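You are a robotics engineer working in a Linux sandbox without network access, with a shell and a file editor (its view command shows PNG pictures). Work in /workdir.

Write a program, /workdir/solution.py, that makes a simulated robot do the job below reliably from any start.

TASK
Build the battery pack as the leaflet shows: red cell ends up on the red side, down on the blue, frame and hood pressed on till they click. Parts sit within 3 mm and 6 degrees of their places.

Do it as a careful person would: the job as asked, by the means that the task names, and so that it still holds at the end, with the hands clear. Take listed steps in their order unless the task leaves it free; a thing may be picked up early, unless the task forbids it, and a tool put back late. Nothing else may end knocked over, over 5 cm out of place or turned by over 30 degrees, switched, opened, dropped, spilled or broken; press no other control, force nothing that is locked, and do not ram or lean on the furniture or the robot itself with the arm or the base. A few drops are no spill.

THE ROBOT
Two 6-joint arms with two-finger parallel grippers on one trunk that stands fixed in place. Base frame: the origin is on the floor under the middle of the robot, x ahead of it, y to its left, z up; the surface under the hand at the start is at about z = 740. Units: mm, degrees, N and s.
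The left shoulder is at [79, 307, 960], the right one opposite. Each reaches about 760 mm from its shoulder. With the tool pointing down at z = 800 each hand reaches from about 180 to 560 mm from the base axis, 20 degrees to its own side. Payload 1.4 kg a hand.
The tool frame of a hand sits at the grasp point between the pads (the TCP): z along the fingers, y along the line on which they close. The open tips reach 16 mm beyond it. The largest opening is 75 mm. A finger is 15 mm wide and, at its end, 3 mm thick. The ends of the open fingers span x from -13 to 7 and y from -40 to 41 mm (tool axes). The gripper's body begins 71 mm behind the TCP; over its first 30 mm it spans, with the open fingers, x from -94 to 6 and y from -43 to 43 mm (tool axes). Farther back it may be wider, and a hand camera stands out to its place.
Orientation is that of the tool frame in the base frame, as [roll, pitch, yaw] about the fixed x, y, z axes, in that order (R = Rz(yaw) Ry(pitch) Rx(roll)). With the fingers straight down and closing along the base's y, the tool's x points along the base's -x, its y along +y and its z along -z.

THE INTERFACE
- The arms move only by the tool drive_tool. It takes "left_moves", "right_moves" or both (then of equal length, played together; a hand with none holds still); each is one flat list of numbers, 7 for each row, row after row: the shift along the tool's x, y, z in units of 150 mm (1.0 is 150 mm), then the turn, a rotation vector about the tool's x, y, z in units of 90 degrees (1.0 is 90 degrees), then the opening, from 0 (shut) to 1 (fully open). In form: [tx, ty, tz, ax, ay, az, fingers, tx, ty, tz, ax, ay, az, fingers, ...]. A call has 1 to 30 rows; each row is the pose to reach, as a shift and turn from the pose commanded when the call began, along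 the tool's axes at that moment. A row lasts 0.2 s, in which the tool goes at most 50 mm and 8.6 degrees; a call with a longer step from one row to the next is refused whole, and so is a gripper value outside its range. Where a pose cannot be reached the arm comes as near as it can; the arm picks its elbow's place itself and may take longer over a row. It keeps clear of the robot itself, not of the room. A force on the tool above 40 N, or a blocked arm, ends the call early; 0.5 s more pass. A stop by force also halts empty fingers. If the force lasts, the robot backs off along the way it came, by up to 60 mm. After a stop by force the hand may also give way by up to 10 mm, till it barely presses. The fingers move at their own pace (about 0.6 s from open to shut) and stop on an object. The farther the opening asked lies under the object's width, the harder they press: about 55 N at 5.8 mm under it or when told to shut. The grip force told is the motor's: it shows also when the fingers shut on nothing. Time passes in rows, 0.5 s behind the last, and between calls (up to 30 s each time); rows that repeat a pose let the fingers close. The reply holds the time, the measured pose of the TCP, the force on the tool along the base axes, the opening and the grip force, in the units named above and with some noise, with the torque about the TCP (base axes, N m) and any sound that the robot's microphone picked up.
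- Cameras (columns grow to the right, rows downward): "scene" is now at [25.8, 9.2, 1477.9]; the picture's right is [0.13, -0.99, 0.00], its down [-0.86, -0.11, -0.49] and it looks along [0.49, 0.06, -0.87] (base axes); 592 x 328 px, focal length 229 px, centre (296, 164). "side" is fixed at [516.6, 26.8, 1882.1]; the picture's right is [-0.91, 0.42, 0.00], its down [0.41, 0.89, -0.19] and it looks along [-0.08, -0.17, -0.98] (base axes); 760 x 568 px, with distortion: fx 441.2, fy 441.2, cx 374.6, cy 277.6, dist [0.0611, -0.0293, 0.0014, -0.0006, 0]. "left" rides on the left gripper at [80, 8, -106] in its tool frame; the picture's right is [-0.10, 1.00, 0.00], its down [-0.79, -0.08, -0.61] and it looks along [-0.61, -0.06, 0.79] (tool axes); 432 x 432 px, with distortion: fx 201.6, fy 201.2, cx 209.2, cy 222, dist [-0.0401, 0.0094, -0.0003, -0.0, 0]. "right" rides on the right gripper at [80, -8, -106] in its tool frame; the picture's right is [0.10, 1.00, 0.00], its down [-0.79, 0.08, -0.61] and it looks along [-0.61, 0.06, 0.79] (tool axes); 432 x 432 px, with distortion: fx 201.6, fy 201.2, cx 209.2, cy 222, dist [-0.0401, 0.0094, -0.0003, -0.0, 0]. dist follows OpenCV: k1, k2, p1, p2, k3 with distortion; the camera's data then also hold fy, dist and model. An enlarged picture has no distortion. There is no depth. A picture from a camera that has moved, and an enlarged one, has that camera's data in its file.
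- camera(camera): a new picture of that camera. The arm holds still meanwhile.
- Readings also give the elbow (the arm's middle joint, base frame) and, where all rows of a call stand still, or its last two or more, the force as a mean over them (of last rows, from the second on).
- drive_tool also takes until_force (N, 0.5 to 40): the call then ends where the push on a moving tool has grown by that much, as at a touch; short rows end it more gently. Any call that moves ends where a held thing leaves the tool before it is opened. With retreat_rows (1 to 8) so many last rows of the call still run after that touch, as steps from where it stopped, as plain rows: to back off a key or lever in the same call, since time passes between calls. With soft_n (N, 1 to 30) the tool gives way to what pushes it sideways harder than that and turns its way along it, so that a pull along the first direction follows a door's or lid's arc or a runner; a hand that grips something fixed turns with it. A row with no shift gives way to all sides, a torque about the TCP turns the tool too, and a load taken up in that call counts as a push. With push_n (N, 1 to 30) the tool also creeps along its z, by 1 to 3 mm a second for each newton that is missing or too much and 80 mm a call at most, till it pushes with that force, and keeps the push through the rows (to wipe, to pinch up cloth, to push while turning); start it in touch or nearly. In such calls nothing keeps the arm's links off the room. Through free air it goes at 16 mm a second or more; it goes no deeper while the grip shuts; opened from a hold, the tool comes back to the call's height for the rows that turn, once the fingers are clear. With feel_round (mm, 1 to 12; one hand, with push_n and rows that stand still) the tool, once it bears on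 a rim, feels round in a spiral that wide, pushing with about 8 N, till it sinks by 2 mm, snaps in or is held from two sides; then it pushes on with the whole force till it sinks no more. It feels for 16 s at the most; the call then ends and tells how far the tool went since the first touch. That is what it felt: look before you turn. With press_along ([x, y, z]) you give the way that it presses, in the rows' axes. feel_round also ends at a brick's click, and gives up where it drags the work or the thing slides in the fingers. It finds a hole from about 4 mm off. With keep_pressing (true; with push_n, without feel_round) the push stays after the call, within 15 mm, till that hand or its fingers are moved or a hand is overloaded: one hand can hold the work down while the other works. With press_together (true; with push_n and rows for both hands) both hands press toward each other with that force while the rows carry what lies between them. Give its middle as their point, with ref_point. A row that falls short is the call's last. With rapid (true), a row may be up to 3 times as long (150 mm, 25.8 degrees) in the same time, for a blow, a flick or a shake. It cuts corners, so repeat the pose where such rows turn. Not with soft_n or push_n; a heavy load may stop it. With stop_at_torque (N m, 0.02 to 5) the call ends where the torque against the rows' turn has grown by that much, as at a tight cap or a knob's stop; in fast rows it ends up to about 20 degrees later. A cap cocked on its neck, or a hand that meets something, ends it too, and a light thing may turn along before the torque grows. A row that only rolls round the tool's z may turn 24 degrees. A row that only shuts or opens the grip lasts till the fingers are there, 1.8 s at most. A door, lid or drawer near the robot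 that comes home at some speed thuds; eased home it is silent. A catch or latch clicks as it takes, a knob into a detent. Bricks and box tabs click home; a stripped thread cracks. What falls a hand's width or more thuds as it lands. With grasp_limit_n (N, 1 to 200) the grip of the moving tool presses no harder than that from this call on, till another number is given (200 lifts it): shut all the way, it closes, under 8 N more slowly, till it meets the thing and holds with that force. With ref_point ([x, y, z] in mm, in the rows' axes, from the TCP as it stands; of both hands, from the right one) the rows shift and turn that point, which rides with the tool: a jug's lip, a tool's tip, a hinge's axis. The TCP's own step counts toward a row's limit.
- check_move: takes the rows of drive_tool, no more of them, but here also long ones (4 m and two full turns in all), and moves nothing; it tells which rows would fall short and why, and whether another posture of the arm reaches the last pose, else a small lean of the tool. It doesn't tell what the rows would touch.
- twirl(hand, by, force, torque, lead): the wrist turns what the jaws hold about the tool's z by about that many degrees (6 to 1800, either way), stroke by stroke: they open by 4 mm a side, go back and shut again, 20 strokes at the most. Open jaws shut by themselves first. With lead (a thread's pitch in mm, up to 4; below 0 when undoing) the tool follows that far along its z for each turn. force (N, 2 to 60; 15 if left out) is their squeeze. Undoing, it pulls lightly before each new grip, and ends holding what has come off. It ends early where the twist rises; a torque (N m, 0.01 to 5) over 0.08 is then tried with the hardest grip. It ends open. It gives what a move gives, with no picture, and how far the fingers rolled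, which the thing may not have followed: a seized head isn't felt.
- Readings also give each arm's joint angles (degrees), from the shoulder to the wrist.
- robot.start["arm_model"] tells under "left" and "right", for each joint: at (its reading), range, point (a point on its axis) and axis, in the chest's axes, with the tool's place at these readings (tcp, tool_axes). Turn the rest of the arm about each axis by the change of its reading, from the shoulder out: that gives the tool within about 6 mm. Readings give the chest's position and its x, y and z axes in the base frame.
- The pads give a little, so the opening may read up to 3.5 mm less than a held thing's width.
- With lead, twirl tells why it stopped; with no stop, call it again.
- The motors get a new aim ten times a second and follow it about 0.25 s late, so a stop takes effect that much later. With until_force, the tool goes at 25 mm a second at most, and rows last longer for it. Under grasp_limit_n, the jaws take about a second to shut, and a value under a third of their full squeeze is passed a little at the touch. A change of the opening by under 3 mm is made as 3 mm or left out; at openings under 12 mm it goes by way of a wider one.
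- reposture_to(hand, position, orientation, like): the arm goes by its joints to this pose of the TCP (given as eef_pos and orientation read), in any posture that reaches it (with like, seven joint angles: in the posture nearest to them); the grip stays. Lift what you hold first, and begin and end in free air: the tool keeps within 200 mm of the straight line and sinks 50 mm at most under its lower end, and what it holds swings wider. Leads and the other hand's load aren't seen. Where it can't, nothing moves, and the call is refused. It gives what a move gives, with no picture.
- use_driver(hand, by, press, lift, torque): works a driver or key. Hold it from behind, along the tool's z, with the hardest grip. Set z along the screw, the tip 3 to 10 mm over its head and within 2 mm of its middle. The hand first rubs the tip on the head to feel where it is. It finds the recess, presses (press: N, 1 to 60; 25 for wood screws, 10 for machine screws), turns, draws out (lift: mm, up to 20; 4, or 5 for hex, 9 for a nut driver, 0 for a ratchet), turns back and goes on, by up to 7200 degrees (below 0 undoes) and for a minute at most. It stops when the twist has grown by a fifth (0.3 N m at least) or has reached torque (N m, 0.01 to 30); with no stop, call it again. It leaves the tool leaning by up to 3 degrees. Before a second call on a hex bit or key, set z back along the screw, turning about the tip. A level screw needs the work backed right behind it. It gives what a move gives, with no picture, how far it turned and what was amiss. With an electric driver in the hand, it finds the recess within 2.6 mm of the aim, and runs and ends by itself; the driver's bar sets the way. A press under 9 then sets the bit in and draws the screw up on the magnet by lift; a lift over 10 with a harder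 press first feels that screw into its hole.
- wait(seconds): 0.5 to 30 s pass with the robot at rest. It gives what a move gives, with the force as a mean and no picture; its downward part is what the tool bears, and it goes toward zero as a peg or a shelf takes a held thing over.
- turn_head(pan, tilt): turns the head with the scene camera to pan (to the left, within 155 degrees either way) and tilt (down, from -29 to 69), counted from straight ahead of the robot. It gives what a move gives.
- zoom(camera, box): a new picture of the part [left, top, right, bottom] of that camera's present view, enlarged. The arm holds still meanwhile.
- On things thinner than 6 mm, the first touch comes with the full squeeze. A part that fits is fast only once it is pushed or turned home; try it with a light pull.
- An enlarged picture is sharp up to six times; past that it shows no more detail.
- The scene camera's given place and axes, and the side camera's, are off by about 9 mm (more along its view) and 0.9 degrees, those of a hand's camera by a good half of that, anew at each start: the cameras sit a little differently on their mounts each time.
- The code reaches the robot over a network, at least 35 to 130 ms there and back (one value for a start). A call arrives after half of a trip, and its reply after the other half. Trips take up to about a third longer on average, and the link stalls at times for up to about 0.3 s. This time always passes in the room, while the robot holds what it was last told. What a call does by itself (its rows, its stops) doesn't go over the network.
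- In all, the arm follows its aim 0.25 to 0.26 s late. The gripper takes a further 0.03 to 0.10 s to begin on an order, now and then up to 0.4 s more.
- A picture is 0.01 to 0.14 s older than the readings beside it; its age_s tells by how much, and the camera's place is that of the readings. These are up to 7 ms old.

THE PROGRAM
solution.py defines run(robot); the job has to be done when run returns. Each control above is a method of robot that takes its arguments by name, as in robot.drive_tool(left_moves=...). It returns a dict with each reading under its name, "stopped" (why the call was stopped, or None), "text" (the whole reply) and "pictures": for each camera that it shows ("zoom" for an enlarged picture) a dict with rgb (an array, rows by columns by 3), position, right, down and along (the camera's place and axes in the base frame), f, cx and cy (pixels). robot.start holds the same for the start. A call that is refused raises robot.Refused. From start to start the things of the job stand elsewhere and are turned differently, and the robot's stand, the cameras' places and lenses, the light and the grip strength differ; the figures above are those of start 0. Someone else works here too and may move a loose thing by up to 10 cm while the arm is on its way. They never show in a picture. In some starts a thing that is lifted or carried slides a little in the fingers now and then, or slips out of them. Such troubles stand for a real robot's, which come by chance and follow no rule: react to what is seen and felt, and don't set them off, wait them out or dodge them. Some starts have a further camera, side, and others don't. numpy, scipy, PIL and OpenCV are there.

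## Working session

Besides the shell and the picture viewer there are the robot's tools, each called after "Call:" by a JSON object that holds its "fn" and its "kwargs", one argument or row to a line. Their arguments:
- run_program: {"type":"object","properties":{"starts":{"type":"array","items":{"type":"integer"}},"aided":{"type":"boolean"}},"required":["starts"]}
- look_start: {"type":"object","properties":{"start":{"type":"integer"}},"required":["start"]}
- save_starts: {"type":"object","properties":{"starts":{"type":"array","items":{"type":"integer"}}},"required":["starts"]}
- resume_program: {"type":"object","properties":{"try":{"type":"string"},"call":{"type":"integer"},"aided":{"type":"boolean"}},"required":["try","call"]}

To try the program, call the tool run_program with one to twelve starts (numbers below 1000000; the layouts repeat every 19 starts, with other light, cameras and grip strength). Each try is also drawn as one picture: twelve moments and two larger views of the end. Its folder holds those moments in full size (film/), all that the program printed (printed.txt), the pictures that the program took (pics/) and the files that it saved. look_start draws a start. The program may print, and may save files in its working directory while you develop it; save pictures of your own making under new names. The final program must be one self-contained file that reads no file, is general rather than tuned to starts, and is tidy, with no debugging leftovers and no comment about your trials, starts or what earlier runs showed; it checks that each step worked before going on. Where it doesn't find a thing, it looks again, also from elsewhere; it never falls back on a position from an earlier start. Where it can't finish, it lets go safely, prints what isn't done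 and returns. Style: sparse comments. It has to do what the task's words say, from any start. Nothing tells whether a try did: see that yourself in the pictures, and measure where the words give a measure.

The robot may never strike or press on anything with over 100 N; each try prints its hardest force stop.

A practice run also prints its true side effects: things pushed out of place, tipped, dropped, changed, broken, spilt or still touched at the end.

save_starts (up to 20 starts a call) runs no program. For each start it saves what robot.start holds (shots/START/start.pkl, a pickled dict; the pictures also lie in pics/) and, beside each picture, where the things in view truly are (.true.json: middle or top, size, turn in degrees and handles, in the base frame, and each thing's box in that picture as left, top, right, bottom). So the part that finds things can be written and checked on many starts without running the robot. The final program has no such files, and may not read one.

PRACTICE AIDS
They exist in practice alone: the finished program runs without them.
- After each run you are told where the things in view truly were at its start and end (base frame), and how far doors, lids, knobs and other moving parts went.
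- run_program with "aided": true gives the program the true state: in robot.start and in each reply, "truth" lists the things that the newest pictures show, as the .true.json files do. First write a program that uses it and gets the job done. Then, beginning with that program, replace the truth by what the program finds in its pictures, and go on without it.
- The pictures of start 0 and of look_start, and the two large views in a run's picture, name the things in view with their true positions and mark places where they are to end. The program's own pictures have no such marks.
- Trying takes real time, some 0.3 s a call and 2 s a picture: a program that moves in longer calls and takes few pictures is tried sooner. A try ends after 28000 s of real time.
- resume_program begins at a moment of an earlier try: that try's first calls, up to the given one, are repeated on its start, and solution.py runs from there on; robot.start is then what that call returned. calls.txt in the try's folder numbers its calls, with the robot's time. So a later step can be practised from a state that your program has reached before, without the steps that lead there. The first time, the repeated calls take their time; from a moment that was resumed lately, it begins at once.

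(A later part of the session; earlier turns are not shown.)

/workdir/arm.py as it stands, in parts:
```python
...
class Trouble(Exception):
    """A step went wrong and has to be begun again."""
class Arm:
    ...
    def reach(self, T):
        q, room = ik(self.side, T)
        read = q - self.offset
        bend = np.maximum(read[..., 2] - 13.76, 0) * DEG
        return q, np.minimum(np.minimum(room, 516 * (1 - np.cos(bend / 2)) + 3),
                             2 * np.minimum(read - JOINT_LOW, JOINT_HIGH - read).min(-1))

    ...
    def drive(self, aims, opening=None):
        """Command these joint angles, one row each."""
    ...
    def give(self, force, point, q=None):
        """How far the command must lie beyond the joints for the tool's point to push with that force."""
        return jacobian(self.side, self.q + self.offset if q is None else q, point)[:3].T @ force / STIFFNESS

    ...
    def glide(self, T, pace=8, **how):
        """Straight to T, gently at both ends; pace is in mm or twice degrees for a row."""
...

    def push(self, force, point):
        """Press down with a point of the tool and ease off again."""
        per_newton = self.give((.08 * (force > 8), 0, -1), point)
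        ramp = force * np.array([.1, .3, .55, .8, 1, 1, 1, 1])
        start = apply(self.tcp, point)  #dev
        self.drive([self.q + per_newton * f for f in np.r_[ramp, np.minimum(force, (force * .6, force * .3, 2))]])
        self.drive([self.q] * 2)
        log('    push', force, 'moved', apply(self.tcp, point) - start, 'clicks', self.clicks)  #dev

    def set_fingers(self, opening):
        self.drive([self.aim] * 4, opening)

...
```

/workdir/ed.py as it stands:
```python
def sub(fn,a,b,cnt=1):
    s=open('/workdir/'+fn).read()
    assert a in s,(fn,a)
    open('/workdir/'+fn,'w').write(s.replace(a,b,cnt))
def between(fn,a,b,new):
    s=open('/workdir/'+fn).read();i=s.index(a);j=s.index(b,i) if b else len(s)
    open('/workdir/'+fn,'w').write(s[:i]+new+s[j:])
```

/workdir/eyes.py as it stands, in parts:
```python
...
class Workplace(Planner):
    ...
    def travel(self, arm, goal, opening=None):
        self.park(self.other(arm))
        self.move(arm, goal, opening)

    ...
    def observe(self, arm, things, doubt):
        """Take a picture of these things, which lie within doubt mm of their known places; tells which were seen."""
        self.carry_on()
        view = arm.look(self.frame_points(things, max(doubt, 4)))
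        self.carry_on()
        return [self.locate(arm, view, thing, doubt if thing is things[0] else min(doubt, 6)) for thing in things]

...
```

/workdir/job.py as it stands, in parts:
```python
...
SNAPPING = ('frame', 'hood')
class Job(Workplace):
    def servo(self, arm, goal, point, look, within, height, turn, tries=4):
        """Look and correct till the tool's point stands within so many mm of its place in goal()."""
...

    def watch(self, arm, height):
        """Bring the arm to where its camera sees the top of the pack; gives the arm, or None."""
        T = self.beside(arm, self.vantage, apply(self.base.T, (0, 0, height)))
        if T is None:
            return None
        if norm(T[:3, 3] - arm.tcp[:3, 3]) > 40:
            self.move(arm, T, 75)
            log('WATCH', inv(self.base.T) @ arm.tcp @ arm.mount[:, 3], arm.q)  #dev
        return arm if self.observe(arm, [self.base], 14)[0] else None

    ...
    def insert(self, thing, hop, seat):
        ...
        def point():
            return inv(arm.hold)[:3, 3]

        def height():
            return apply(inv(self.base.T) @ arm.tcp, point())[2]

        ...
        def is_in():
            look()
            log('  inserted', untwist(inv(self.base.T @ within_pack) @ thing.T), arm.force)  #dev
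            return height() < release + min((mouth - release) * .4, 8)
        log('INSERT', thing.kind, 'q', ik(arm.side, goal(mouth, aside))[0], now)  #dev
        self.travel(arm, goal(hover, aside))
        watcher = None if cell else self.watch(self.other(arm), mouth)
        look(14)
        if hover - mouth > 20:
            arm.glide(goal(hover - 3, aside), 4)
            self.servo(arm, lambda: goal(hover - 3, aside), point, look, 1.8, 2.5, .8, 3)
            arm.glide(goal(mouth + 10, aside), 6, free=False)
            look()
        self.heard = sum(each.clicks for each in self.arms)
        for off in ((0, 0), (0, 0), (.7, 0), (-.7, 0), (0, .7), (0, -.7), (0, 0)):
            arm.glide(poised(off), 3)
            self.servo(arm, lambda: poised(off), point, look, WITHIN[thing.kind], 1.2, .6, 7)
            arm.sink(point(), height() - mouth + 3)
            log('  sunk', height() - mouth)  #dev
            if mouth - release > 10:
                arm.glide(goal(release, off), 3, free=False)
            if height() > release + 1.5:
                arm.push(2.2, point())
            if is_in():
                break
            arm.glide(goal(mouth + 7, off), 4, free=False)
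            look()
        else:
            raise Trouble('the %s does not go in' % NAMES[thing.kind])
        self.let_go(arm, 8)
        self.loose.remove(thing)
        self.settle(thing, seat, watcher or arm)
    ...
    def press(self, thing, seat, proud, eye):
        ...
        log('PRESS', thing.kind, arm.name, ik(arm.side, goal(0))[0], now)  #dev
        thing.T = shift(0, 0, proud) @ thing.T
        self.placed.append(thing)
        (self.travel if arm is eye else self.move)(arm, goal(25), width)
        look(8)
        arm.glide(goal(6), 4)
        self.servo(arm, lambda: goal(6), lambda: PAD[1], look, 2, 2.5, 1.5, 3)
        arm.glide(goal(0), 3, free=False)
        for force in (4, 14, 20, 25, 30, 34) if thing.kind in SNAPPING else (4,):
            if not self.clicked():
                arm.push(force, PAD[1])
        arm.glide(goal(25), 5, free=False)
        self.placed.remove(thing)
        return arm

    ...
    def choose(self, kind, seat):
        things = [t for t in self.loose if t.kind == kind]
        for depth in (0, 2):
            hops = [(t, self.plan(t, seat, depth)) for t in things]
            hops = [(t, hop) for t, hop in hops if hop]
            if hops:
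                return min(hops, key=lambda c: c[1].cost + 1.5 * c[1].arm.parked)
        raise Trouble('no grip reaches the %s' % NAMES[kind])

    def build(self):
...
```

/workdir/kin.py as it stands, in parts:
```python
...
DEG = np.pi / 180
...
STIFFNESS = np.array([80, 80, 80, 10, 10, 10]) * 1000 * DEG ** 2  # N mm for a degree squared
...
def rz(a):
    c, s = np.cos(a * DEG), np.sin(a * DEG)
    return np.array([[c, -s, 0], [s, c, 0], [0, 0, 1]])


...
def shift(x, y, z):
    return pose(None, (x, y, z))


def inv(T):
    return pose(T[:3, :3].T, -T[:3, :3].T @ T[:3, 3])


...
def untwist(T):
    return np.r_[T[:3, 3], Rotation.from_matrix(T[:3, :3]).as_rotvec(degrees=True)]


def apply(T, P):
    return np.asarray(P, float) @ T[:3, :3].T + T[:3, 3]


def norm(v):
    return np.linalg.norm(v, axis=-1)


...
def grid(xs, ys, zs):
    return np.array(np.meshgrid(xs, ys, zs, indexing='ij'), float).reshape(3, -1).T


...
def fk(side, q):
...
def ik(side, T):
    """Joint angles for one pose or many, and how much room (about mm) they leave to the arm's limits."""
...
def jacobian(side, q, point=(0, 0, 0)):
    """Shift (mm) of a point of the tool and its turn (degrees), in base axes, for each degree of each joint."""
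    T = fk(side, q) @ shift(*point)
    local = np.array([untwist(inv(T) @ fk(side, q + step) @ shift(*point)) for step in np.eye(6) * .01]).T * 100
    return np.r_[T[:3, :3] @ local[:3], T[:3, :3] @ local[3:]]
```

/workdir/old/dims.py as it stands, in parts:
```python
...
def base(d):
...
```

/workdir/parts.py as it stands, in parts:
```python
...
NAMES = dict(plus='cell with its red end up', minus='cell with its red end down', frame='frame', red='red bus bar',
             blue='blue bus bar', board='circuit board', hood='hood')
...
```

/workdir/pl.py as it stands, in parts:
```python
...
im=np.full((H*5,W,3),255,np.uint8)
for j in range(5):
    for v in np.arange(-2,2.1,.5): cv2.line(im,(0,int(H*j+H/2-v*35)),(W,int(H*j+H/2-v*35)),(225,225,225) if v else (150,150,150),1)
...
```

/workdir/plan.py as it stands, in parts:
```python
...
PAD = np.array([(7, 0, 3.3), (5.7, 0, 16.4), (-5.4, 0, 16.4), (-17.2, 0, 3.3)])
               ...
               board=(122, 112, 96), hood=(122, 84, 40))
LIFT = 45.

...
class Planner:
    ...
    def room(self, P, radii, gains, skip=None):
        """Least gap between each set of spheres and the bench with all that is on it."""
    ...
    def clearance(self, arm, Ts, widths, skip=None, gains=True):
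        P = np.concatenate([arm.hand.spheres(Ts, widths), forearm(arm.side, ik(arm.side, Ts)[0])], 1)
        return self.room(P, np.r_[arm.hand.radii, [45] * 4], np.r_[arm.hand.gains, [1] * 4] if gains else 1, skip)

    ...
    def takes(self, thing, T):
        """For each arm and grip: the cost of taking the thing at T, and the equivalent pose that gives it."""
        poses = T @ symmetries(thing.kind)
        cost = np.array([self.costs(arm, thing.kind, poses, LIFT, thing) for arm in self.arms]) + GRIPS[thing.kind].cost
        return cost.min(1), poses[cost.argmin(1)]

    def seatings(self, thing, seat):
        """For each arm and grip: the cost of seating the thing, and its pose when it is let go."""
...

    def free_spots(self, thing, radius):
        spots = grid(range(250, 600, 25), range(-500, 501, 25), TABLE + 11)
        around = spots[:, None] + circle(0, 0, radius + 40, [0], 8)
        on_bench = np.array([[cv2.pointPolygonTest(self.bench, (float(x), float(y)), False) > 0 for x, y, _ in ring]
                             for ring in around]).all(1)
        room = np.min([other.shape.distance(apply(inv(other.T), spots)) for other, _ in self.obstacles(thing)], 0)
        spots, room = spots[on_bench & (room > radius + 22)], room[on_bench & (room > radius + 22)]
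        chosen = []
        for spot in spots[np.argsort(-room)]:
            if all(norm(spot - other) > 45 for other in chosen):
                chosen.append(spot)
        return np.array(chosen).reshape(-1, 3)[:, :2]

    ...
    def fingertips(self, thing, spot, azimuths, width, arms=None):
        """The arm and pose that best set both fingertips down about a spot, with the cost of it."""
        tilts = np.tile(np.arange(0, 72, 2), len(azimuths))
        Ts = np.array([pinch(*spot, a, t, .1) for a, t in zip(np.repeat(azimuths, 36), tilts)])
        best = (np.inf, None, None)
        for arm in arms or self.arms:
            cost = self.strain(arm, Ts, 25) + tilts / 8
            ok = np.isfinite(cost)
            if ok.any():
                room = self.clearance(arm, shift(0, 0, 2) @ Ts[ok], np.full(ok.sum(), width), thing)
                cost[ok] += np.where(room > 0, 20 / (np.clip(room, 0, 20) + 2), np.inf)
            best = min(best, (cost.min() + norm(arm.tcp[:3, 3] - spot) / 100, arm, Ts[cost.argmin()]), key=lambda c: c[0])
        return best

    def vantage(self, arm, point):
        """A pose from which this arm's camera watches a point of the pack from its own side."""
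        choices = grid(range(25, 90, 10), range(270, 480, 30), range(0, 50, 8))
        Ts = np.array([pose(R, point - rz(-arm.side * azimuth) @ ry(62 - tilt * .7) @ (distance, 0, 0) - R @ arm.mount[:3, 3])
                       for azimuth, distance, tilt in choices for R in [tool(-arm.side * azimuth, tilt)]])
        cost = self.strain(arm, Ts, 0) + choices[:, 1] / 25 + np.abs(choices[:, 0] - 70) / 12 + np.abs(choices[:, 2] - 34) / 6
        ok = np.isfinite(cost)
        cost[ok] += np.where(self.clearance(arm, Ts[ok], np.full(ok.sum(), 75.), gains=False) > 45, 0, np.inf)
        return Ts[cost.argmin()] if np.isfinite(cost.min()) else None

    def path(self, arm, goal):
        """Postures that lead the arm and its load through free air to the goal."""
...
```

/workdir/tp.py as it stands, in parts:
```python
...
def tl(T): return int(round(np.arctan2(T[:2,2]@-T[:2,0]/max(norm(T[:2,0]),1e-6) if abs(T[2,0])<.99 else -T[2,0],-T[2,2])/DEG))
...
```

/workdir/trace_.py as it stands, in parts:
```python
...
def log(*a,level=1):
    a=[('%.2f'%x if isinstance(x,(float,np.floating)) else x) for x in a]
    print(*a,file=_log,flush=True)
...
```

```bash
cd /workdir && cat build.py trace_.py dev.py tp.py ts.py lg ed.py xb.sh xbegin.py x1.py; ls runs; ls
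```

```text
import sys,re
final=len(sys.argv)>1 and sys.argv[1]=='final'
out=[]
for m in 'kin vis parts survey plan arm eyes job'.split():
    lines=open(f'/workdir/{m}.py').read().split('\n')
    lines=[l for l in lines if not re.match(r'from \w+ import \*  #dev',l) and not (final and l.endswith('#dev'))]
    out.append('\n'.join(lines).strip('\n'))
    if m=='kin' and not final: out.append("import sys,glob;sys.path.insert(0,'/workdir')\nfrom trace_ import *\nSTOP=SKIP=FROM=0\n"+';'.join(sys.argv[2:]))
open('/workdir/solution.py','w').write('\n\n\n'.join(out)+'\n')
import numpy as np,os,pickle,time
from dev import draw
from PIL import Image
_log=open('log.txt','w');_n=[0];T0=time.time();now=[0]
def log(*a,level=1):
    a=[('%.2f'%x if isinstance(x,(float,np.floating)) else x) for x in a]
    print(*a,file=_log,flush=True)
def snap(tag,view,items):
    _n[0]+=1;os.makedirs('s',exist_ok=True);Image.fromarray(draw(view,items,1.25)).save('s/%03d_%s.jpg'%(_n[0],tag),quality=88);return _n[0]
KNOWN=('time_s','left_','right_','chest','head ','right joints','left joints','stops so far')
def extra(r):
    now[0]=r['time_s']
    for l in r['text'].split('\n'):
        if l and not l.startswith(KNOWN): log('  TEXT',r['time_s'],l[:300])
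import pickle,sys,json,glob,time
from parts import *
from PIL import Image
np.set_printoptions(precision=2,suppress=True,linewidth=200)
BASES={0:(580,-40),1:(580,10),2:(580,-90),3:(630,-140),4:(630,60),5:(680,60),6:(630,60),7:(630,-40),8:(680,-40),9:(630,160),10:(680,-40),11:(630,-90),12:(580,-40),13:(630,-140),14:(630,160),15:(630,60),16:(580,-40),17:(630,10),18:(630,60)}
def conv(t):
    n,c,y=t['name'],t['centre'],t['yaw'];p=(c[0],c[1],740)
    if 'cell' in n and 'holder' not in n: return Thing('minus',shift(c[0],c[1],744)) if t['tilt']>90 else Thing('plus',shift(*p))
    for k,kind,a in (('holder','holder',90),('frame','frame',90),('red bus','red',90),('blue bus','blue',-90),('board','board',90)):
        if k in n: return Thing(kind,pose(rz(y+a),p))
    if 'hood' in n: return Thing('hood',pose(rz(y-90)@ry(90),(c[0],c[1],772.5))@shift(0,0,-49.5))
def truth(s):
    seen={}
    for f in sorted(glob.glob(f'/workdir/shots/{s%19}/pics/*.true.json')):
        for t in json.load(open(f))['things']: seen[(t['name'],tuple(t['centre']))]=t
    out=[x for x in map(conv,seen.values()) if x]+[Thing('base',shift(*BASES[s%19],740))]
    if not any(t.kind=='holder' for t in out):
        c=[t for t in seen.values() if 'cell' in t['name'] and t['tilt']>90];m=np.mean([t['centre'] for t in c],0);R=rz(c[0]['yaw']+90)
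        out.append(Thing('holder',pose(R,(m[0],m[1],740))@shift(-8.3,0,0)))
    return out
def draw(v,items,k=1.5):
    im=cv2.resize((255*(v.rgb/255.)**.7).astype(np.uint8),None,fx=k,fy=k,interpolation=cv2.INTER_CUBIC)
    for i,(s,T,*o) in enumerate(items):
        for u in visible(v,s,T,*o)[1]: cv2.circle(im,tuple(np.round(((u+.5)*k-.5)*8).astype(int)),6,[(255,0,255),(255,255,0),(0,255,255)][i%3],-1,cv2.LINE_AA,3)
    return im
def sheet(ims,out,cols=3):
    h=max(i.shape[0] for i in ims);w=max(i.shape[1] for i in ims);M=np.zeros((h*((len(ims)+cols-1)//cols),w*cols,3),np.uint8)
    for k,i in enumerate(ims): M[k//cols*h:k//cols*h+i.shape[0],k%cols*w:k%cols*w+i.shape[1]]=i
    Image.fromarray(M).save(out)
from plan import *
from dev import *
class A:
    def __init__(s,side): s.side=side;s.hand=Hand((80,8*side,-106));s.name='L' if side>0 else 'R'
    def reach(s,T): return ik(s.side,T)
def world(s):
    P=Planner();P.arms=[A(1),A(-1)];tr=truth(s);P.base=[t for t in tr if t.kind=='base'][0];P.loose=[t for t in tr if t.kind!='base'];bx,by=P.base.T[:2,3]
    w=Shape();w.box(0,200,-214,214,-10,300,'');P.walls=[Thing('wall',pose(ry(24),(bx+110,by,740)),w)]
    for side in(-1,1):
        w=Shape()
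        for back,top in ((0,85),(20,175),(120,240)): w.box(0,500,side*back,side*350,0,top,'')
        P.walls.append(Thing('wall',shift(bx-114,by+side*521,740),w))
    P.bench=np.array([(bx-510,by-690),(900,by-690),(900,by+690),(bx-510,by+690)],np.float32)
    return P
def tl(T): return int(round(np.arctan2(T[:2,2]@-T[:2,0]/max(norm(T[:2,0]),1e-6) if abs(T[2,0])<.99 else -T[2,0],-T[2,2])/DEG))
if __name__=='__main__':
  for s in map(int,sys.argv[1:]):
    P=world(s);out=[];t0=time.time()
    for kind,seat in SEATS:
        c=[t for t in P.loose if t.kind==kind]
        if not c: out.append(kind+':none');continue
        hops=[(P.plan(t,seat,0),t) for t in c];hops=[h for h in hops if h[0]]
        t=min(hops,key=lambda h:h[0].cost)[1] if hops else c[0];txt=''
        for k in range(4):
            h=P.plan(t,seat)
            if not h: txt+='FAIL'+str(np.round(t.centre[:2]).astype(int));break
            txt+=f'{h.arm.name}{tl(h.source@h.grip)}';t.T=h.target
            if h.final: txt+=f'({h.cost:.0f})';break
            txt+='>'
        P.loose.remove(t);t.T=P.base.T@seat;P.placed.append(t);out.append(kind[:2]+':'+txt)
    print(s,'%.0fs'%(time.time()-t0),' '.join(out),flush=True)
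from survey import *
from dev import *
for fn in sys.argv[1:]:
    s=int(fn.split('start')[1].split('/')[0]);f,tiles=pickle.load(open(fn+'/survey.pkl','rb'))[:2];t0=time.time()
    S=Survey(View(stitch(f,tiles)));b=S.find_base();found=[b]+S.find_parts([k for k,_ in SEATS],[b]);tr=truth(s);out=[]
    d0=b.T[:2,3]-[t for t in tr if t.kind=='base'][0].T[:2,3]
    for t in found:
        c=min([u for u in tr if u.kind==t.kind],key=lambda u:norm(u.T[:3,3]-t.T[:3,3]));e=norm(t.T[:2,3]-c.T[:2,3]-d0)
        a=min(norm(untwist(inv(t.T)@c.T@m)[3:]) for m in symmetries(t.kind if t.kind!='holder' else 'frame'))
        out.append(f"{t.kind[:2]}{'!!' if e>15 or a>6 else ''}:{e:.0f}({t.note[0]*10:.0f},{t.note[1]*10:.0f})") if e>15 or a>6 or t.kind=='minus' or sum(t.note)<1.3 else 0
    print(s,len(found),'%.0fs'%(time.time()-t0),np.round(d0),' '.join(out),'| rej',[(t.kind[:2],int(lean(t.T)),round(float(sc),1)) for sc,t in S.all if t not in found and sc>1.3])
#!/bin/bash
# lg RUN [from-pattern] : compact log
f=$(ls -d /workdir/runs/$1* | tail -1)/log.txt
if [ -n "$2" ]; then sed -n "/$2/,\$p" $f; else cat $f; fi | grep -v "${V:-offset\|  mv \|LAG}" | sed 's/  */ /g;s/\[ /[/g' | cut -c1-170
def sub(fn,a,b,cnt=1):
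    s=open('/workdir/'+fn).read()
    assert a in s,(fn,a)
    open('/workdir/'+fn,'w').write(s.replace(a,b,cnt))
def between(fn,a,b,new):
    s=open('/workdir/'+fn).read();i=s.index(a);j=s.index(b,i) if b else len(s)
    open('/workdir/'+fn,'w').write(s[:i]+new+s[j:])
#!/bin/bash
# xb.sh expfile [dev vars] : dev build with run() replaced by the experiment's
f=$1; shift; cd /workdir; python3 build.py dev "$@"; cat $f >> solution.py


def begin(robot, arms=(0, 1)):
    J = Job(robot)
    skipped, J.todo = J.todo[:SKIP], J.todo[SKIP:]
    if FROM:
        S = Survey(View(stitch(*pickle.load(open('/workdir/runs/%s/survey0.pkl' % FROM, 'rb')))))
        J.base, J.walls, J.bench = S.find_base(), S.walls, cv2.convexHull(S.xy[S.bench].astype(np.float32))
    for kind, seat in skipped:
        if kind in CELLS or kind == 'frame': J.base.shape = J.base.shape.joined(SHAPES[kind], seat[:3, 3])
        else: J.placed.append(Thing(kind, J.base.T @ seat))
    J.survey()
    for k in arms: J.calibrate(J.arms[k])
    return J


def run(robot):
    arm = Arm(robot, 'left'); q0 = np.array([-20, 45, 70, 15, -10, -10.])
    arm.jump(np.array([-20, 25, 75, 30, -10, -10.])); arm.drive([q0, q0])
    rec = []
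    def go(tag, a, rows=3):
        arm.drive(list(np.linspace(arm.aim, a, rows + 1)[1:]))
        rec.append((tag, a - q0, arm.q - q0, np.array(arm.reply['left_joint angles'])[[0, 1, 3, 4, 5, 6]] - (0, 0, 0, 0, 90, 0) - q0))
    for k in range(6): go('null', q0)
    for j in (3, 2, 1, 4):
        for v in np.r_[np.arange(1, 9) * .2, 1.6 - np.arange(1, 17) * .2, -1.6 + np.arange(1, 5) * .4]:
            go('J%d' % (j + 1), q0 + np.eye(6)[j] * v)
    pickle.dump(rec, open('rec.pkl', 'wb'))
002_start0
003_start0
004_start0
005_start0
006_start19
006_start20
006_start21
006_start22
006_start23
006_start24
006_start25
006_start26
006_start27
006_start28
006_start29
006_start30
007_start0
007_start1
007_start2
008_start0
008_start3
008_start4
008_start5
009_start0
010_start0
011_start0
012_start0
013_start0
014_start0
015_start0
016_start0
017_start0
018_start0
019_start0
__pycache__
arm.py
build.py
d.py
dev.py
ed.py
eyes.py
hl.py
job.py
kin.py
lay.py
lg
mont.py
old
parts.py
pics
pl.py
plan.py
runs
shots
solution.py
start0
survey.py
tp.py
trace_.py
ts.py
vis.py
x1.py
xb.sh
xbegin.py
```

```bash
cd /workdir && V="offset\|  mv \|LAG\| see .* q 0.[6789]" ./lg 019 TAKE | head -230; ls runs/019_start0; tail -5 runs/019_start0/calls.txt
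```

```text
TAKE frame left final q [-22.38 28.07 130.57 -3.77 37.32 52.31] cost 3.83 [505.8]
 servo [0.46 -0.27 0.31] 0.34
 servo [0.3 0.23 0.32] 0.35
 gripped 2.70 4
INSERT frame q [-32.06 49.58 71.27 16.28 -11.5 -11.87] [536.0]
WATCH [-58.16 -215.24 235.5 1. ] [11.26 45.67 53.27 62.63 -36.86 -59.43]
 servo [-0.7 -0.14 -0.17] 0.22
 sunk 0.88
 push 2.20 moved [-1.7 1.74 -2.58] clicks 0
 inserted [-1.2 0.99 3.25 0.29 0.54 -0.17] [0.7 -0.4 -0.1]
 servo [-0.08 -0.2 -0. ] 0.15
 sunk -0.32
 push 2.20 moved [-2.17 1.54 -4.96] clicks 0
 inserted [-1.48 1.22 0.08 0.49 0.67 0.06] [0.9 -0.1 0.4]
 seated 39 frame 0.78 [0.03 -0.5 1.16 -0.01 -0.09 -0.35]
PRESS frame right [28.1 53.87 62.82 26.7 10.93 14.31] [575.9]
 servo [1.15 -0.06 1.27] 0.35
 push 4 moved [-1.36 -0.15 -0.57] clicks 0
 push 14 moved [0.22 0.61 0.23] clicks 0
 push 20 moved [0.83 -0.51 -0.18] clicks 0
 TEXT 611.00 heard: snap
 push 25 moved [-0.34 1.03 -0.93] clicks 1
WATCH [-88.54 -189.19 254.29 1. ] [16.13 44.04 54.34 61.89 -24.86 -46.58]
 seated 44 frame 0.78 [0.37 0.23 -0.08 0.05 -0.14 -0.41]
TAKE blue right final q [34.07 30.65 126.07 1.79 39.37 58.34] cost 3.94 [618.8]
 servo [0.39 -0.13 0.71] 0.30
 servo [0.95 0.4 1.06] 0.22
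 gripped 7.60 9
INSERT blue q [20.51 47.88 73.55 15.81 -12.7 -14.28] [635.8]
WATCH [-97.35 215.59 222.79 1. ] [-20.28 37.18 69.97 35.72 33.17 33.88]
 servo [1.33 0.63 0. ] 0.50
 servo [1.12 0.53 0. ] 0.33
 servo [-1.33 -0.34 -0.33] 0.18
 servo [0.36 0.29 -0. ] 0.17
 sunk -1.49
 push 2.20 moved [0.23 -0.34 -0.05] clicks 1
 inserted [0.11 0.1 5.88 0.2 -0.44 0.08] [-0.2 0.3 0.4]
 servo [-0.03 -0.13 -0. ] 0.18
 sunk -2.03
 push 2.20 moved [-0.28 -1.06 -2.59] clicks 1
 inserted [-0.11 0.32 2.83 0.32 -0.36 -0.01] [-0.9 0.8 -0.3]
 servo [-2.1 -1.26 -4.3 ] 0.37
 servo [0.86 0.56 0. ] 0.60
 servo [0.12 0.72 0.8 ] 0.51
 sunk -1.25
 push 2.20 moved [-0.83 0.66 -1.36] clicks 1
 inserted [-0.26 0.35 4.44 0.28 -0.69 0.25] [1.4 -0.2 -0.7]
 servo [-0.6 0.35 1.14] 0.06
 sunk -0.74
 push 2.20 moved [0.77 -1.55 -0.9 ] clicks 1
 inserted [-0.06 0.58 5.68 -0.03 -0.18 -0.16] [-0.4 -0.1 -0.8]
 servo [0.46 2.14 -0. ] 0.39
 servo [-0.53 0.23 -0.01] 0.34
 sunk -0.53
 push 2.20 moved [0.21 -2.97 -2.18] clicks 1
 inserted [0.22 0.1 4.51 0.17 -0.9 -0.15] [0.5 0.3 -0.6]
 servo [0.26 -0.48 -0. ] 0.32
 sunk -0.95
 push 2.20 moved [-0.33 0.61 -0.6 ] clicks 1
 inserted [0.4 0.2 6.07 -0.1 -0.31 0.32] [-0.5 -0.3 0. ]
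 servo [1.02 0.48 0. ] 0.50
 servo [0.61 0.71 -0. ] 0.39
 servo [-0.11 -0.09 -0.17] 0.39
 sunk -2.42
 push 2.20 moved [0.52 -1.44 -2.25] clicks 1
 inserted [-0.1 0.07 2.53 0.03 -0.57 0.16] [1.3 0.2 0.6]
 seated 167 blue 0.72 [-0.12 0.23 0.86 0.81 0.39 -0.3 ]
TAKE red right final q [-0.69 37.23 112.37 18.25 -42.64 -72.48] cost 4.31 [744.6]
 servo [-2.87 2.72 -0.15] 0.35
 servo [1.42 0.45 1.26] 0.78
 servo [1.66 0.42 1.39] 0.44
 servo [-0.74 0.01 -0.28] 0.31
 gripped 10.60 12
INSERT red q [34.41 48.9 71.29 17.3 14.45 15.42] [772.7]
WATCH [-110.93 277.39 293.43 1. ] [-15.47 35.36 56.06 63.18 32.07 45.45]
 servo [2.08 -0.6 0.01] 0.31
 servo [-1.6 -0.01 -0.18] 0.54
 servo [0.01 0.05 0.01] 0.24
 sunk -2.46
 push 2.20 moved [-0.25 0.08 -0.9 ] clicks 1
 inserted [-0.16 -0.19 4.2 -0.07 -0.37 0.09] [-0.5 -1.5 -0.1]
 servo [-0.04 1.04 -0. ] 0.16
 servo [-0.59 0.01 -0.01] 0.52
 sunk -2.31
 push 2.20 moved [-0.11 1.24 -2.33] clicks 1
 inserted [-0.36 -0.05 3.04 0.75 0.75 -0.18] [0. -0.3 0.6]
 servo [-1.85 -0.61 -1.86] 0.36
 servo [0.33 -0.24 -0. ] 0.26
 sunk -0.28
 push 2.20 moved [-0.48 -1.94 -1.26] clicks 1
 inserted [-0.78 -0.33 5.5 -0.08 0.82 -0.19] [1.5 -0.1 0.5]
 servo [0.44 1.1 -0. ] 0.16
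 servo [-0.14 -0.34 -0. ] 0.27
 sunk 0.07
 push 2.20 moved [-1.32 -2.67 -1.02] clicks 1
 inserted [-1.99 0.08 6.66 -0.01 0.93 0.19] [-0.2 0.8 0. ]
 servo [-0.21 -0.2 -2.59] 0.49
 servo [-0.72 -0.71 -2.01] 0.32
 servo [0.36 -0.97 -0. ] 0.35
 servo [0.09 -0.3 -0. ] 0.15
 sunk -2.27
 push 2.20 moved [1.12 -1.83 -0.34] clicks 1
 inserted [0.14 -0.11 4.38 -0.38 0.21 -0.23] [-1.9 -0.6 -0.2]
 servo [0.47 -0.58 -0. ] 0.07
 servo [-1.01 1.69 -0.49] 0.62
 servo [-0.77 1.06 -0.31] 0.20
 servo [-0.1 -0.4 -0.07] 0.29
 sunk -2.72
 push 2.20 moved [0.12 0.14 0.27] clicks 1
 inserted [-0.18 -0.32 5.12 0.18 0.53 0.04] [0.6 0.7 0.1]
 servo [1.32 -1.46 0. ] 0.32
 servo [0.23 -0.46 -0.05] 0.28
 sunk -1.52
 push 2.20 moved [0.22 -0.73 -0.6 ] clicks 1
 inserted [-0.12 0.19 5.18 -0.28 0.5 -0.33] [-2.5 -0.8 0.1]
calls.txt
film
film.png
log.txt
pics
printed.txt
s
solution.py
survey0.pkl
634 884.8 s zoom
635 885.0 s zoom
636 887.2 s drive_tool
637 887.3 s zoom
638 887.5 s zoom
```

View /workdir/start0/pics/000_scene.png

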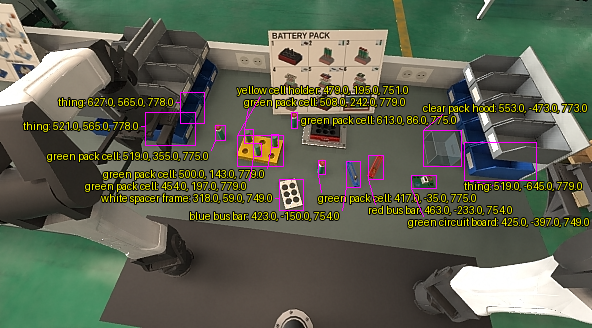

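```bash
cd /workdir && cat > /tmp/e.py <<'EOF'
from ed import *
between('arm.py',"    def push(self, force, point):","    def set_fingers",'''    def push(self, force, point):
        """Press down with a point of the tool, beyond the joints' play, and ease off again."""
        per_newton = self.give((.08 * (force > 8), 0, -1), point)
        play = np.where(per_newton > 0, self.lead[1], self.lead[0]) * np.minimum(np.abs(per_newton) / .15, 1)
        ramp = np.r_[force * np.array([.1, .3, .55, .8, 1, 1, 1, 1]), np.minimum(force, (force * .6, force * .3, 1))]
        start = apply(self.tcp, point)  #dev
        self.drive([self.q + play + per_newton * f for f in ramp])
        self.drive([self.q] * 2)
        log('    push', force, 'moved', apply(self.tcp, point) - start, 'clicks', self.clicks)  #dev

''')
sub('job.py','''            return height() < release + min((mouth - release) * .4, 8)
''','''            off = untwist(inv(self.base.T @ within_pack) @ thing.T)
            return height() < release + min((mouth - release) * .55, 8) and norm(off[:2]) < 3.5
''')
sub('job.py','''            if height() > release + 1.5:
                arm.push(2.2, point())
''','''            for force in (1, 2.5):
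                if height() > release + 2:
                    arm.push(force, point())
''')
sub('job.py',"(4, 14, 20, 25, 30, 34) if thing.kind in SNAPPING else (4,)","(2, 14, 22, 27, 31) if thing.kind in SNAPPING else (3,)")
EOF
python3 /tmp/e.py; grep -n " 74[0-9]\.\| 73[5-9]\." runs/019_start0/calls.txt; python3 - <<'EOF'
import sys;sys.path.insert(0,'/workdir')
from plan import *
q=np.array([34.41,48.9,71.29,17.3,14.45,15.42]);J=jacobian(-1,q,(0,0,16));print(J[:3].T@(0,0,-1)/STIFFNESS)
EOF
```

```text
496:496 735.8 s drive_tool
497:497 738.6 s drive_tool
498:498 739.6 s drive_tool
499:499 739.7 s zoom
500:500 739.9 s zoom
501:501 741.4 s drive_tool
502:502 744.6 s drive_tool
503:503 744.6 s zoom
504:504 749.6 s drive_tool
[ 3.97467414e-13  4.16015341e-01  2.73523689e-01  8.02005495e-01
 -1.44349214e-01 -6.06124832e-04]
```

```bash
cd /workdir && python3 - <<'EOF'
from ed import *
sub('job.py','''            off = untwist(inv(self.base.T @ within_pack) @ thing.T)
            return height() < release + min((mouth - release) * .55, 8) and norm(off[:2]) < 3.5
''','''            astray = norm((inv(self.base.T @ within_pack) @ thing.T)[:2, 3])
            return height() < release + min((mouth - release) * .55, 8) and astray < 3.5
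''')
EOF
python3 build.py dev STOP=1 SKIP=8 "FROM='009_start0'"
```

```text
(no output)
```

Call:
{"fn": "resume_program", "kwargs": {
  "try": "019_start0",
  "call": 503
}}

```text
start 0: the program ran to its end; ended at 1001 s after 133 calls; force stops 0; side effects: none; picture: runs/020_start0/film.png
truly, at the start (base frame, mm): green pack cell middle [613.0, 86.0, 775.0], turned -39.0 degrees; green pack cell middle [519.0, 355.0, 775.0], turned -179.0 degrees; green pack cell middle [417.0, -35.0, 775.0], turned 68.0 degrees; green pack cell middle [500.0, 143.0, 779.0], turned -95.0 degrees; green pack cell middle [454.0, 197.0, 779.0], turned -95.0 degrees; green pack cell middle [508.0, 242.0, 779.0], turned -95.0 degrees; red bus bar middle [463.0, -233.0, 754.0], turned -24.0 degrees; blue bus bar middle [423.0, -150.0, 754.0], turned -162.0 degrees; green circuit board middle [425.0, -397.0, 749.0], turned 97.0 degrees; white spacer frame middle [318.0, 59.0, 749.0], turned -158.0 degrees; clear pack hood middle [553.0, -473.0, 773.0], turned 1.0 degrees; thing middle [521.0, 565.0, 778.0], turned -90.0 degrees; yellow cell holder middle [479.0, 195.0, 751.0], turned -95.0 degrees; thing middle [627.0, 565.0, 778.0], turned -90.0 degrees; thing middle [519.0, -645.0, 779.0], turned -90.0 degrees
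truly, at the end (base frame, mm): green pack cell middle [567.0, -67.0, 789.0], turned -56.0 degrees; green pack cell middle [567.0, -41.0, 789.0], turned 146.0 degrees; green pack cell middle [567.0, -15.0, 789.0], turned 57.0 degrees; green pack cell middle [593.0, -40.0, 789.0], turned -101.0 degrees; green pack cell middle [593.0, -66.0, 789.0], turned -123.0 degrees; green pack cell middle [593.0, -14.0, 789.0], turned -121.0 degrees; red bus bar middle [566.0, -41.0, 838.0], turned -90.0 degrees; blue bus bar middle [592.0, -40.0, 838.0], turned -90.0 degrees; green circuit board middle [579.0, -41.0, 842.0], turned -90.0 degrees; white spacer frame middle [580.0, -40.0, 822.0], turned -90.0 degrees; clear pack hood middle [553.0, -473.0, 773.0], turned 1.0 degrees
```

```bash
cd /workdir; V="offset\|  mv \|LAG\| see .* q 0.[6789]" ./lg 020 TAKE | head -100; ls runs/020_start0/s | tail -12
```

```text
TAKE red right final q [-0.19 37.29 110.25 21.43 -38.72 -72.79] cost 4.26 [827.2]
 servo [0.77 0.97 -0.5 ] 0.47
 servo [1.55 0.81 1.67] 0.43
 servo [-0.92 -0.81 -0.26] 0.67
 gripped 10.60 12
INSERT red q [31.37 50.51 66.42 23.89 13.21 15.81] [843.2]
WATCH [-129.69 286.92 265.08 1. ] [-13.04 25.02 78.45 43.85 37.12 41.08]
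 servo [1.85 -0.95 -0.48] 0.08
 servo [-0.79 0.8 -1.38] 0.72
 servo [0.67 0.84 -0. ] 0.39
 servo [0.57 0.21 -0. ] 0.28
 sunk -1.42
 push 1 moved [0.04 0.07 -5.04] clicks 0
 inserted [-0.77 -0.36 0.61 -0.27 0.65 -0.31] [-0.6 0. 0. ]
 seated 40 red 0.72 [-0.26 0.88 0.43 -0.32 -0.52 -0.21]
TAKE board right stage q [-13.55 38.37 104.17 31.54 15.01 68.58] cost 16.88 [880.2]
 servo [0.4 0.46 0.17] 0.65
 servo [1.06 1.47 -0.29] 0.21
 servo [1.24 -1.77 0.96] 0.98
 servo [1.35 -0.72 0.81] 0.53
 gripped 20.90 21.80
 down [1.43 0.48 0.64 -0. -0.3 0.18]
TAKE board right final q [3.7 34.69 126.4 -21.85 23.51 24.83] cost 3.62 [930.3]
 servo [0.66 -1.35 0.64] 0.41
 servo [0.1 -1.24 -0.77] 0.63
 gripped 12.90 13.60
INSERT board q [30.95 47.77 70.39 19.41 21.25 21.28] [946.7]
WATCH [-120.78 263.12 270.76 1. ] [-16.01 28.95 71.35 45.72 35.5 38.63]
 servo [0.57 0.52 -0. ] 0.26
 sunk -1.85
 push 1 moved [-3.29 -0.91 -8.46] clicks 0
 push 2.50 moved [-0.83 0.89 -6.23] clicks 0
 inserted [-1.2 -0.63 -1.02 -0.49 -0.11 -0.24] [-0.5 -0.3 0.4]
 seated 67 board 0.75 [-0.86 -0.14 -0.02 -0.34 0.14 -0.17]
056_base.jpg
057_board.jpg
058_base.jpg
059_board.jpg
060_base.jpg
061_board.jpg
062_base.jpg
063_board.jpg
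064_base.jpg
065_board.jpg
066_base.jpg
067_seated.jpg
```

```bash
cd /workdir
tail -3 runs/020_start0/calls.txt; cat > /tmp/e.py <<'EOF'
from ed import *
sub('plan.py',"    def vantage(self, arm, point):",'''    def haul(self, thing, seat):
        """How to drag a lying hood within reach: the arm, the pose of its fingertips on the hood, and the shift."""
        spot, put = apply(thing.T, (0, 0, 44)) + (0, 0, 32.5), self.seatings(thing, seat)[0]
        outline, best = apply(thing.T, grid(0, np.linspace(-54, 54, 5), np.linspace(0, 90, 4))), (np.inf, None)
        for arm in self.arms:
            azimuth = np.arctan2(spot[1] - 300 * arm.side, spot[0] - 60) / DEG
            cost, _, T = self.fingertips(thing, spot, [azimuth], HAULING_GAP, [arm])
            for way in azimuth + np.arange(-60, 61, 15) if np.isfinite(cost) else ():
                for distance in range(20, 341, 20):
                    move = rz(way) @ (-distance, 0, 0)
                    end = shift(*move) @ T
                    if (self.room(outline[None] + move, 18, 1, thing)[0] < 0 and distance > 20 or arm.reach(end)[1] < 6 or
                            self.clearance(arm, end[None], np.array([HAULING_GAP]), thing)[0] < 5 or
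                            not self.on_bench(outline + move)):
                        break
                    if distance % 40 == 0 and distance > 60:
                        take = self.takes(thing, shift(*move) @ thing.T)[0]
                        total = min((take + put).min(), take.min() + put.min() + 14, 90) + cost + abs(way - azimuth) / 15
                        total += distance / 100 if np.isfinite(take).any() else -distance / 20
                        best = min(best, (total, (arm, T, move)), key=lambda c: c[0])
        return best[1]

    def vantage(self, arm, point):''')
sub('plan.py','''        on_bench = np.array([[cv2.pointPolygonTest(self.bench, (float(x), float(y)), False) > 0 for x, y, _ in ring]
                             for ring in around]).all(1)
''','''        on_bench = np.array([self.on_bench(ring) for ring in around])
''')
sub('plan.py',"    def free_spots(self",'''    def on_bench(self, points):
        return all(cv2.pointPolygonTest(self.bench, (float(x), float(y)), False) > 0 for x, y, _ in points)

    def free_spots(self''')
sub('plan.py',"LIFT = 45.","LIFT, HAULING_GAP = 45., 50.")
sub('plan.py',"np.tile(np.arange(0, 72, 2), len(azimuths))","np.tile(np.arange(0, 76, 2), len(azimuths))")
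sub('plan.py',"np.repeat(azimuths, 36)","np.repeat(azimuths, 38)")
sub('arm.py',"    def set_fingers",'''    def haul(self, move, force):
        """Bear on something with the fingertips and draw them across."""
        t = np.linspace(0, 1, 6 + int(norm(move) / 7))
        qs = ik(self.side, np.array([shift(*move * k) @ self.tcp for k in t * t * (3 - 2 * t)]))[0]
        down, drawing = np.array([0, 0, -force]), .4 * force * move / norm(move)
        play = np.where(np.gradient(qs, axis=0) > 0, self.lead[1], self.lead[0])
        aims = [qs[0] + self.give(down * k, PAD[1]) for k in (.3, .6, 1, 1)]
        aims += [q + lead + self.give(down + drawing, PAD[1], q) for q, lead in zip(qs, play)]
        self.drive(np.array(aims + [qs[-1] + self.give(down * k, PAD[1], qs[-1]) for k in (1, .6, .3, 0)]) - self.offset)

    def set_fingers''')
sub('job.py',"    def watch(self",'''    def drag(self, thing, arm, T, move):
        T = inv(thing.T) @ T

        def goal(up):
            return shift(0, 0, up) @ thing.T @ T

        def look(doubt=3):
            if not self.observe(arm, [thing], doubt)[0]:
                raise Trouble('the %s is not where it was' % NAMES[thing.kind])
        log('DRAG', arm.name, ik(arm.side, goal(0))[0], move, now)  #dev
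        self.travel(arm, goal(30), HAULING_GAP)
        look(18)
        arm.glide(goal(8), 5)
        self.servo(arm, lambda: goal(8), lambda: PAD[1], look, 4, 3, 1.5, 2)
        arm.glide(goal(0), 3, free=False)
        start = apply(arm.tcp, PAD[1])
        arm.haul(move, 3)
        log('  hauled', apply(arm.tcp, PAD[1]) - start)  #dev
        thing.T = shift(*(apply(arm.tcp, PAD[1]) - start)[:2], 0) @ thing.T
        arm.glide(shift(0, 0, 40) @ arm.tcp, 5, free=False)
        look(25)

    def watch(self''')
sub('job.py','''        raise Trouble('no grip reaches the %s' % NAMES[kind])
''','''        haul = kind == 'hood' and things and self.haul(things[0], seat)
        if haul:
            self.drag(things[0], *haul)
            return self.choose(kind, seat)
        raise Trouble('no grip reaches the %s' % NAMES[kind])
''')
sub('job.py','''            arm.glide(goal(mouth + 10, aside), 6, free=False)
            look()
''','''            arm.glide(goal(mouth + 11, aside), 6, free=False)
            self.servo(arm, lambda: goal(mouth + 11, aside), point, look, 1.2, 1.5, .8, 0 if cell else 3)
''')
sub('tp.py',"s.name='L' if side>0 else 'R'","s.name='L' if side>0 else 'R';s.tcp=fk(side,np.array([85*side,-10,80,75,0,0.]));s.parked=True")
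sub('tp.py',"            if not h: txt+=","""            if not h and kind=='hood' and k<3:
                r=P.haul(t,seat)
                if r: txt+='drag%d/%d>'%(tl(r[1]),norm(r[2]));t.T=shift(*r[2])@t.T;continue
            if not h: txt+=""")
sub('tp.py',"range(4)","range(5)")
EOF
python3 /tmp/e.py; timeout 550 python3 tp.py 0 4 6 7 10 12 14 16 18 | sed 's/ mi:.* fr:/ fr:/'
```

```text
634 990.7 s drive_tool
635 995.9 s drive_tool
636 1001.1 s drive_tool
0 4s fr:R36(4) bl:R40(4) re:R40(4) bo:R8>R42(4) ho:drag20/200>R-14(4)
4 3s fr:L44(3) bl:R52(10) re:R44>L44(4) bo:L28>L46(4) ho:drag68/240>R-11(6)
6 3s fr:R48(5) bl:R52(7) re:L44(4) bo:R50(16) ho:drag60/280>R4(4)
7 3s fr:R40(4) bl:R48(4) re:R4>L48(3) bo:R46(6) ho:drag66/320>drag10/120>R-5(4)
10 2s fr:R48(6) bl:R52(13) re:R52(6) bo:R50(12) ho:drag50/120>R-14(5)
12 4s fr:R40(4) bl:R44(4) re:R20>R40(4) bo:R4>R44(3) ho:drag34/240>R-5(4)
14 4s fr:L48(3) bl:L4>L44(3) re:R8>L44(3) bo:L34(9) ho:drag64/80>R49>L-23(3)
16 4s fr:R44(3) bl:R4>R40(4) re:R40(11) bo:L10>R44(3) ho:drag38/160>R-11(4)
18 4s fr:L40(3) bl:L8>L48(4) re:R52(8) bo:L12>L46(4) ho:drag40/200>R-14(5)
```

```bash
cd /workdir && python3 build.py dev STOP=0 SKIP=10 "FROM='009_start0'"
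```

```text
(no output)
```

Call:
{"fn": "resume_program", "kwargs": {
  "try": "020_start0",
  "call": 636
}}

```text
start 0: the program ran to its end; ended at 1215 s after 129 calls; force stops 0; side effects: none; picture: runs/021_start0/film.png
truly, at the start (base frame, mm): green pack cell middle [613.0, 86.0, 775.0], turned -39.0 degrees; green pack cell middle [519.0, 355.0, 775.0], turned -179.0 degrees; green pack cell middle [417.0, -35.0, 775.0], turned 68.0 degrees; green pack cell middle [500.0, 143.0, 779.0], turned -95.0 degrees; green pack cell middle [454.0, 197.0, 779.0], turned -95.0 degrees; green pack cell middle [508.0, 242.0, 779.0], turned -95.0 degrees; red bus bar middle [463.0, -233.0, 754.0], turned -24.0 degrees; blue bus bar middle [423.0, -150.0, 754.0], turned -162.0 degrees; green circuit board middle [425.0, -397.0, 749.0], turned 97.0 degrees; white spacer frame middle [318.0, 59.0, 749.0], turned -158.0 degrees; clear pack hood middle [553.0, -473.0, 773.0], turned 1.0 degrees; thing middle [521.0, 565.0, 778.0], turned -90.0 degrees; yellow cell holder middle [479.0, 195.0, 751.0], turned -95.0 degrees; thing middle [627.0, 565.0, 778.0], turned -90.0 degrees; thing middle [519.0, -645.0, 779.0], turned -90.0 degrees
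truly, at the end (base frame, mm): green pack cell middle [567.0, -40.0, 789.0], turned 146.0 degrees; green pack cell middle [567.0, -15.0, 789.0], turned 57.0 degrees; green pack cell middle [593.0, -14.0, 789.0], turned -121.0 degrees; red bus bar middle [567.0, -41.0, 838.0], turned -90.0 degrees; blue bus bar middle [593.0, -40.0, 838.0], turned -90.0 degrees; green circuit board middle [579.0, -41.0, 842.0], turned -90.0 degrees; white spacer frame middle [580.0, -40.0, 822.0], turned -90.0 degrees; clear pack hood middle [580.0, -40.0, 824.0], turned 90.0 degrees
```

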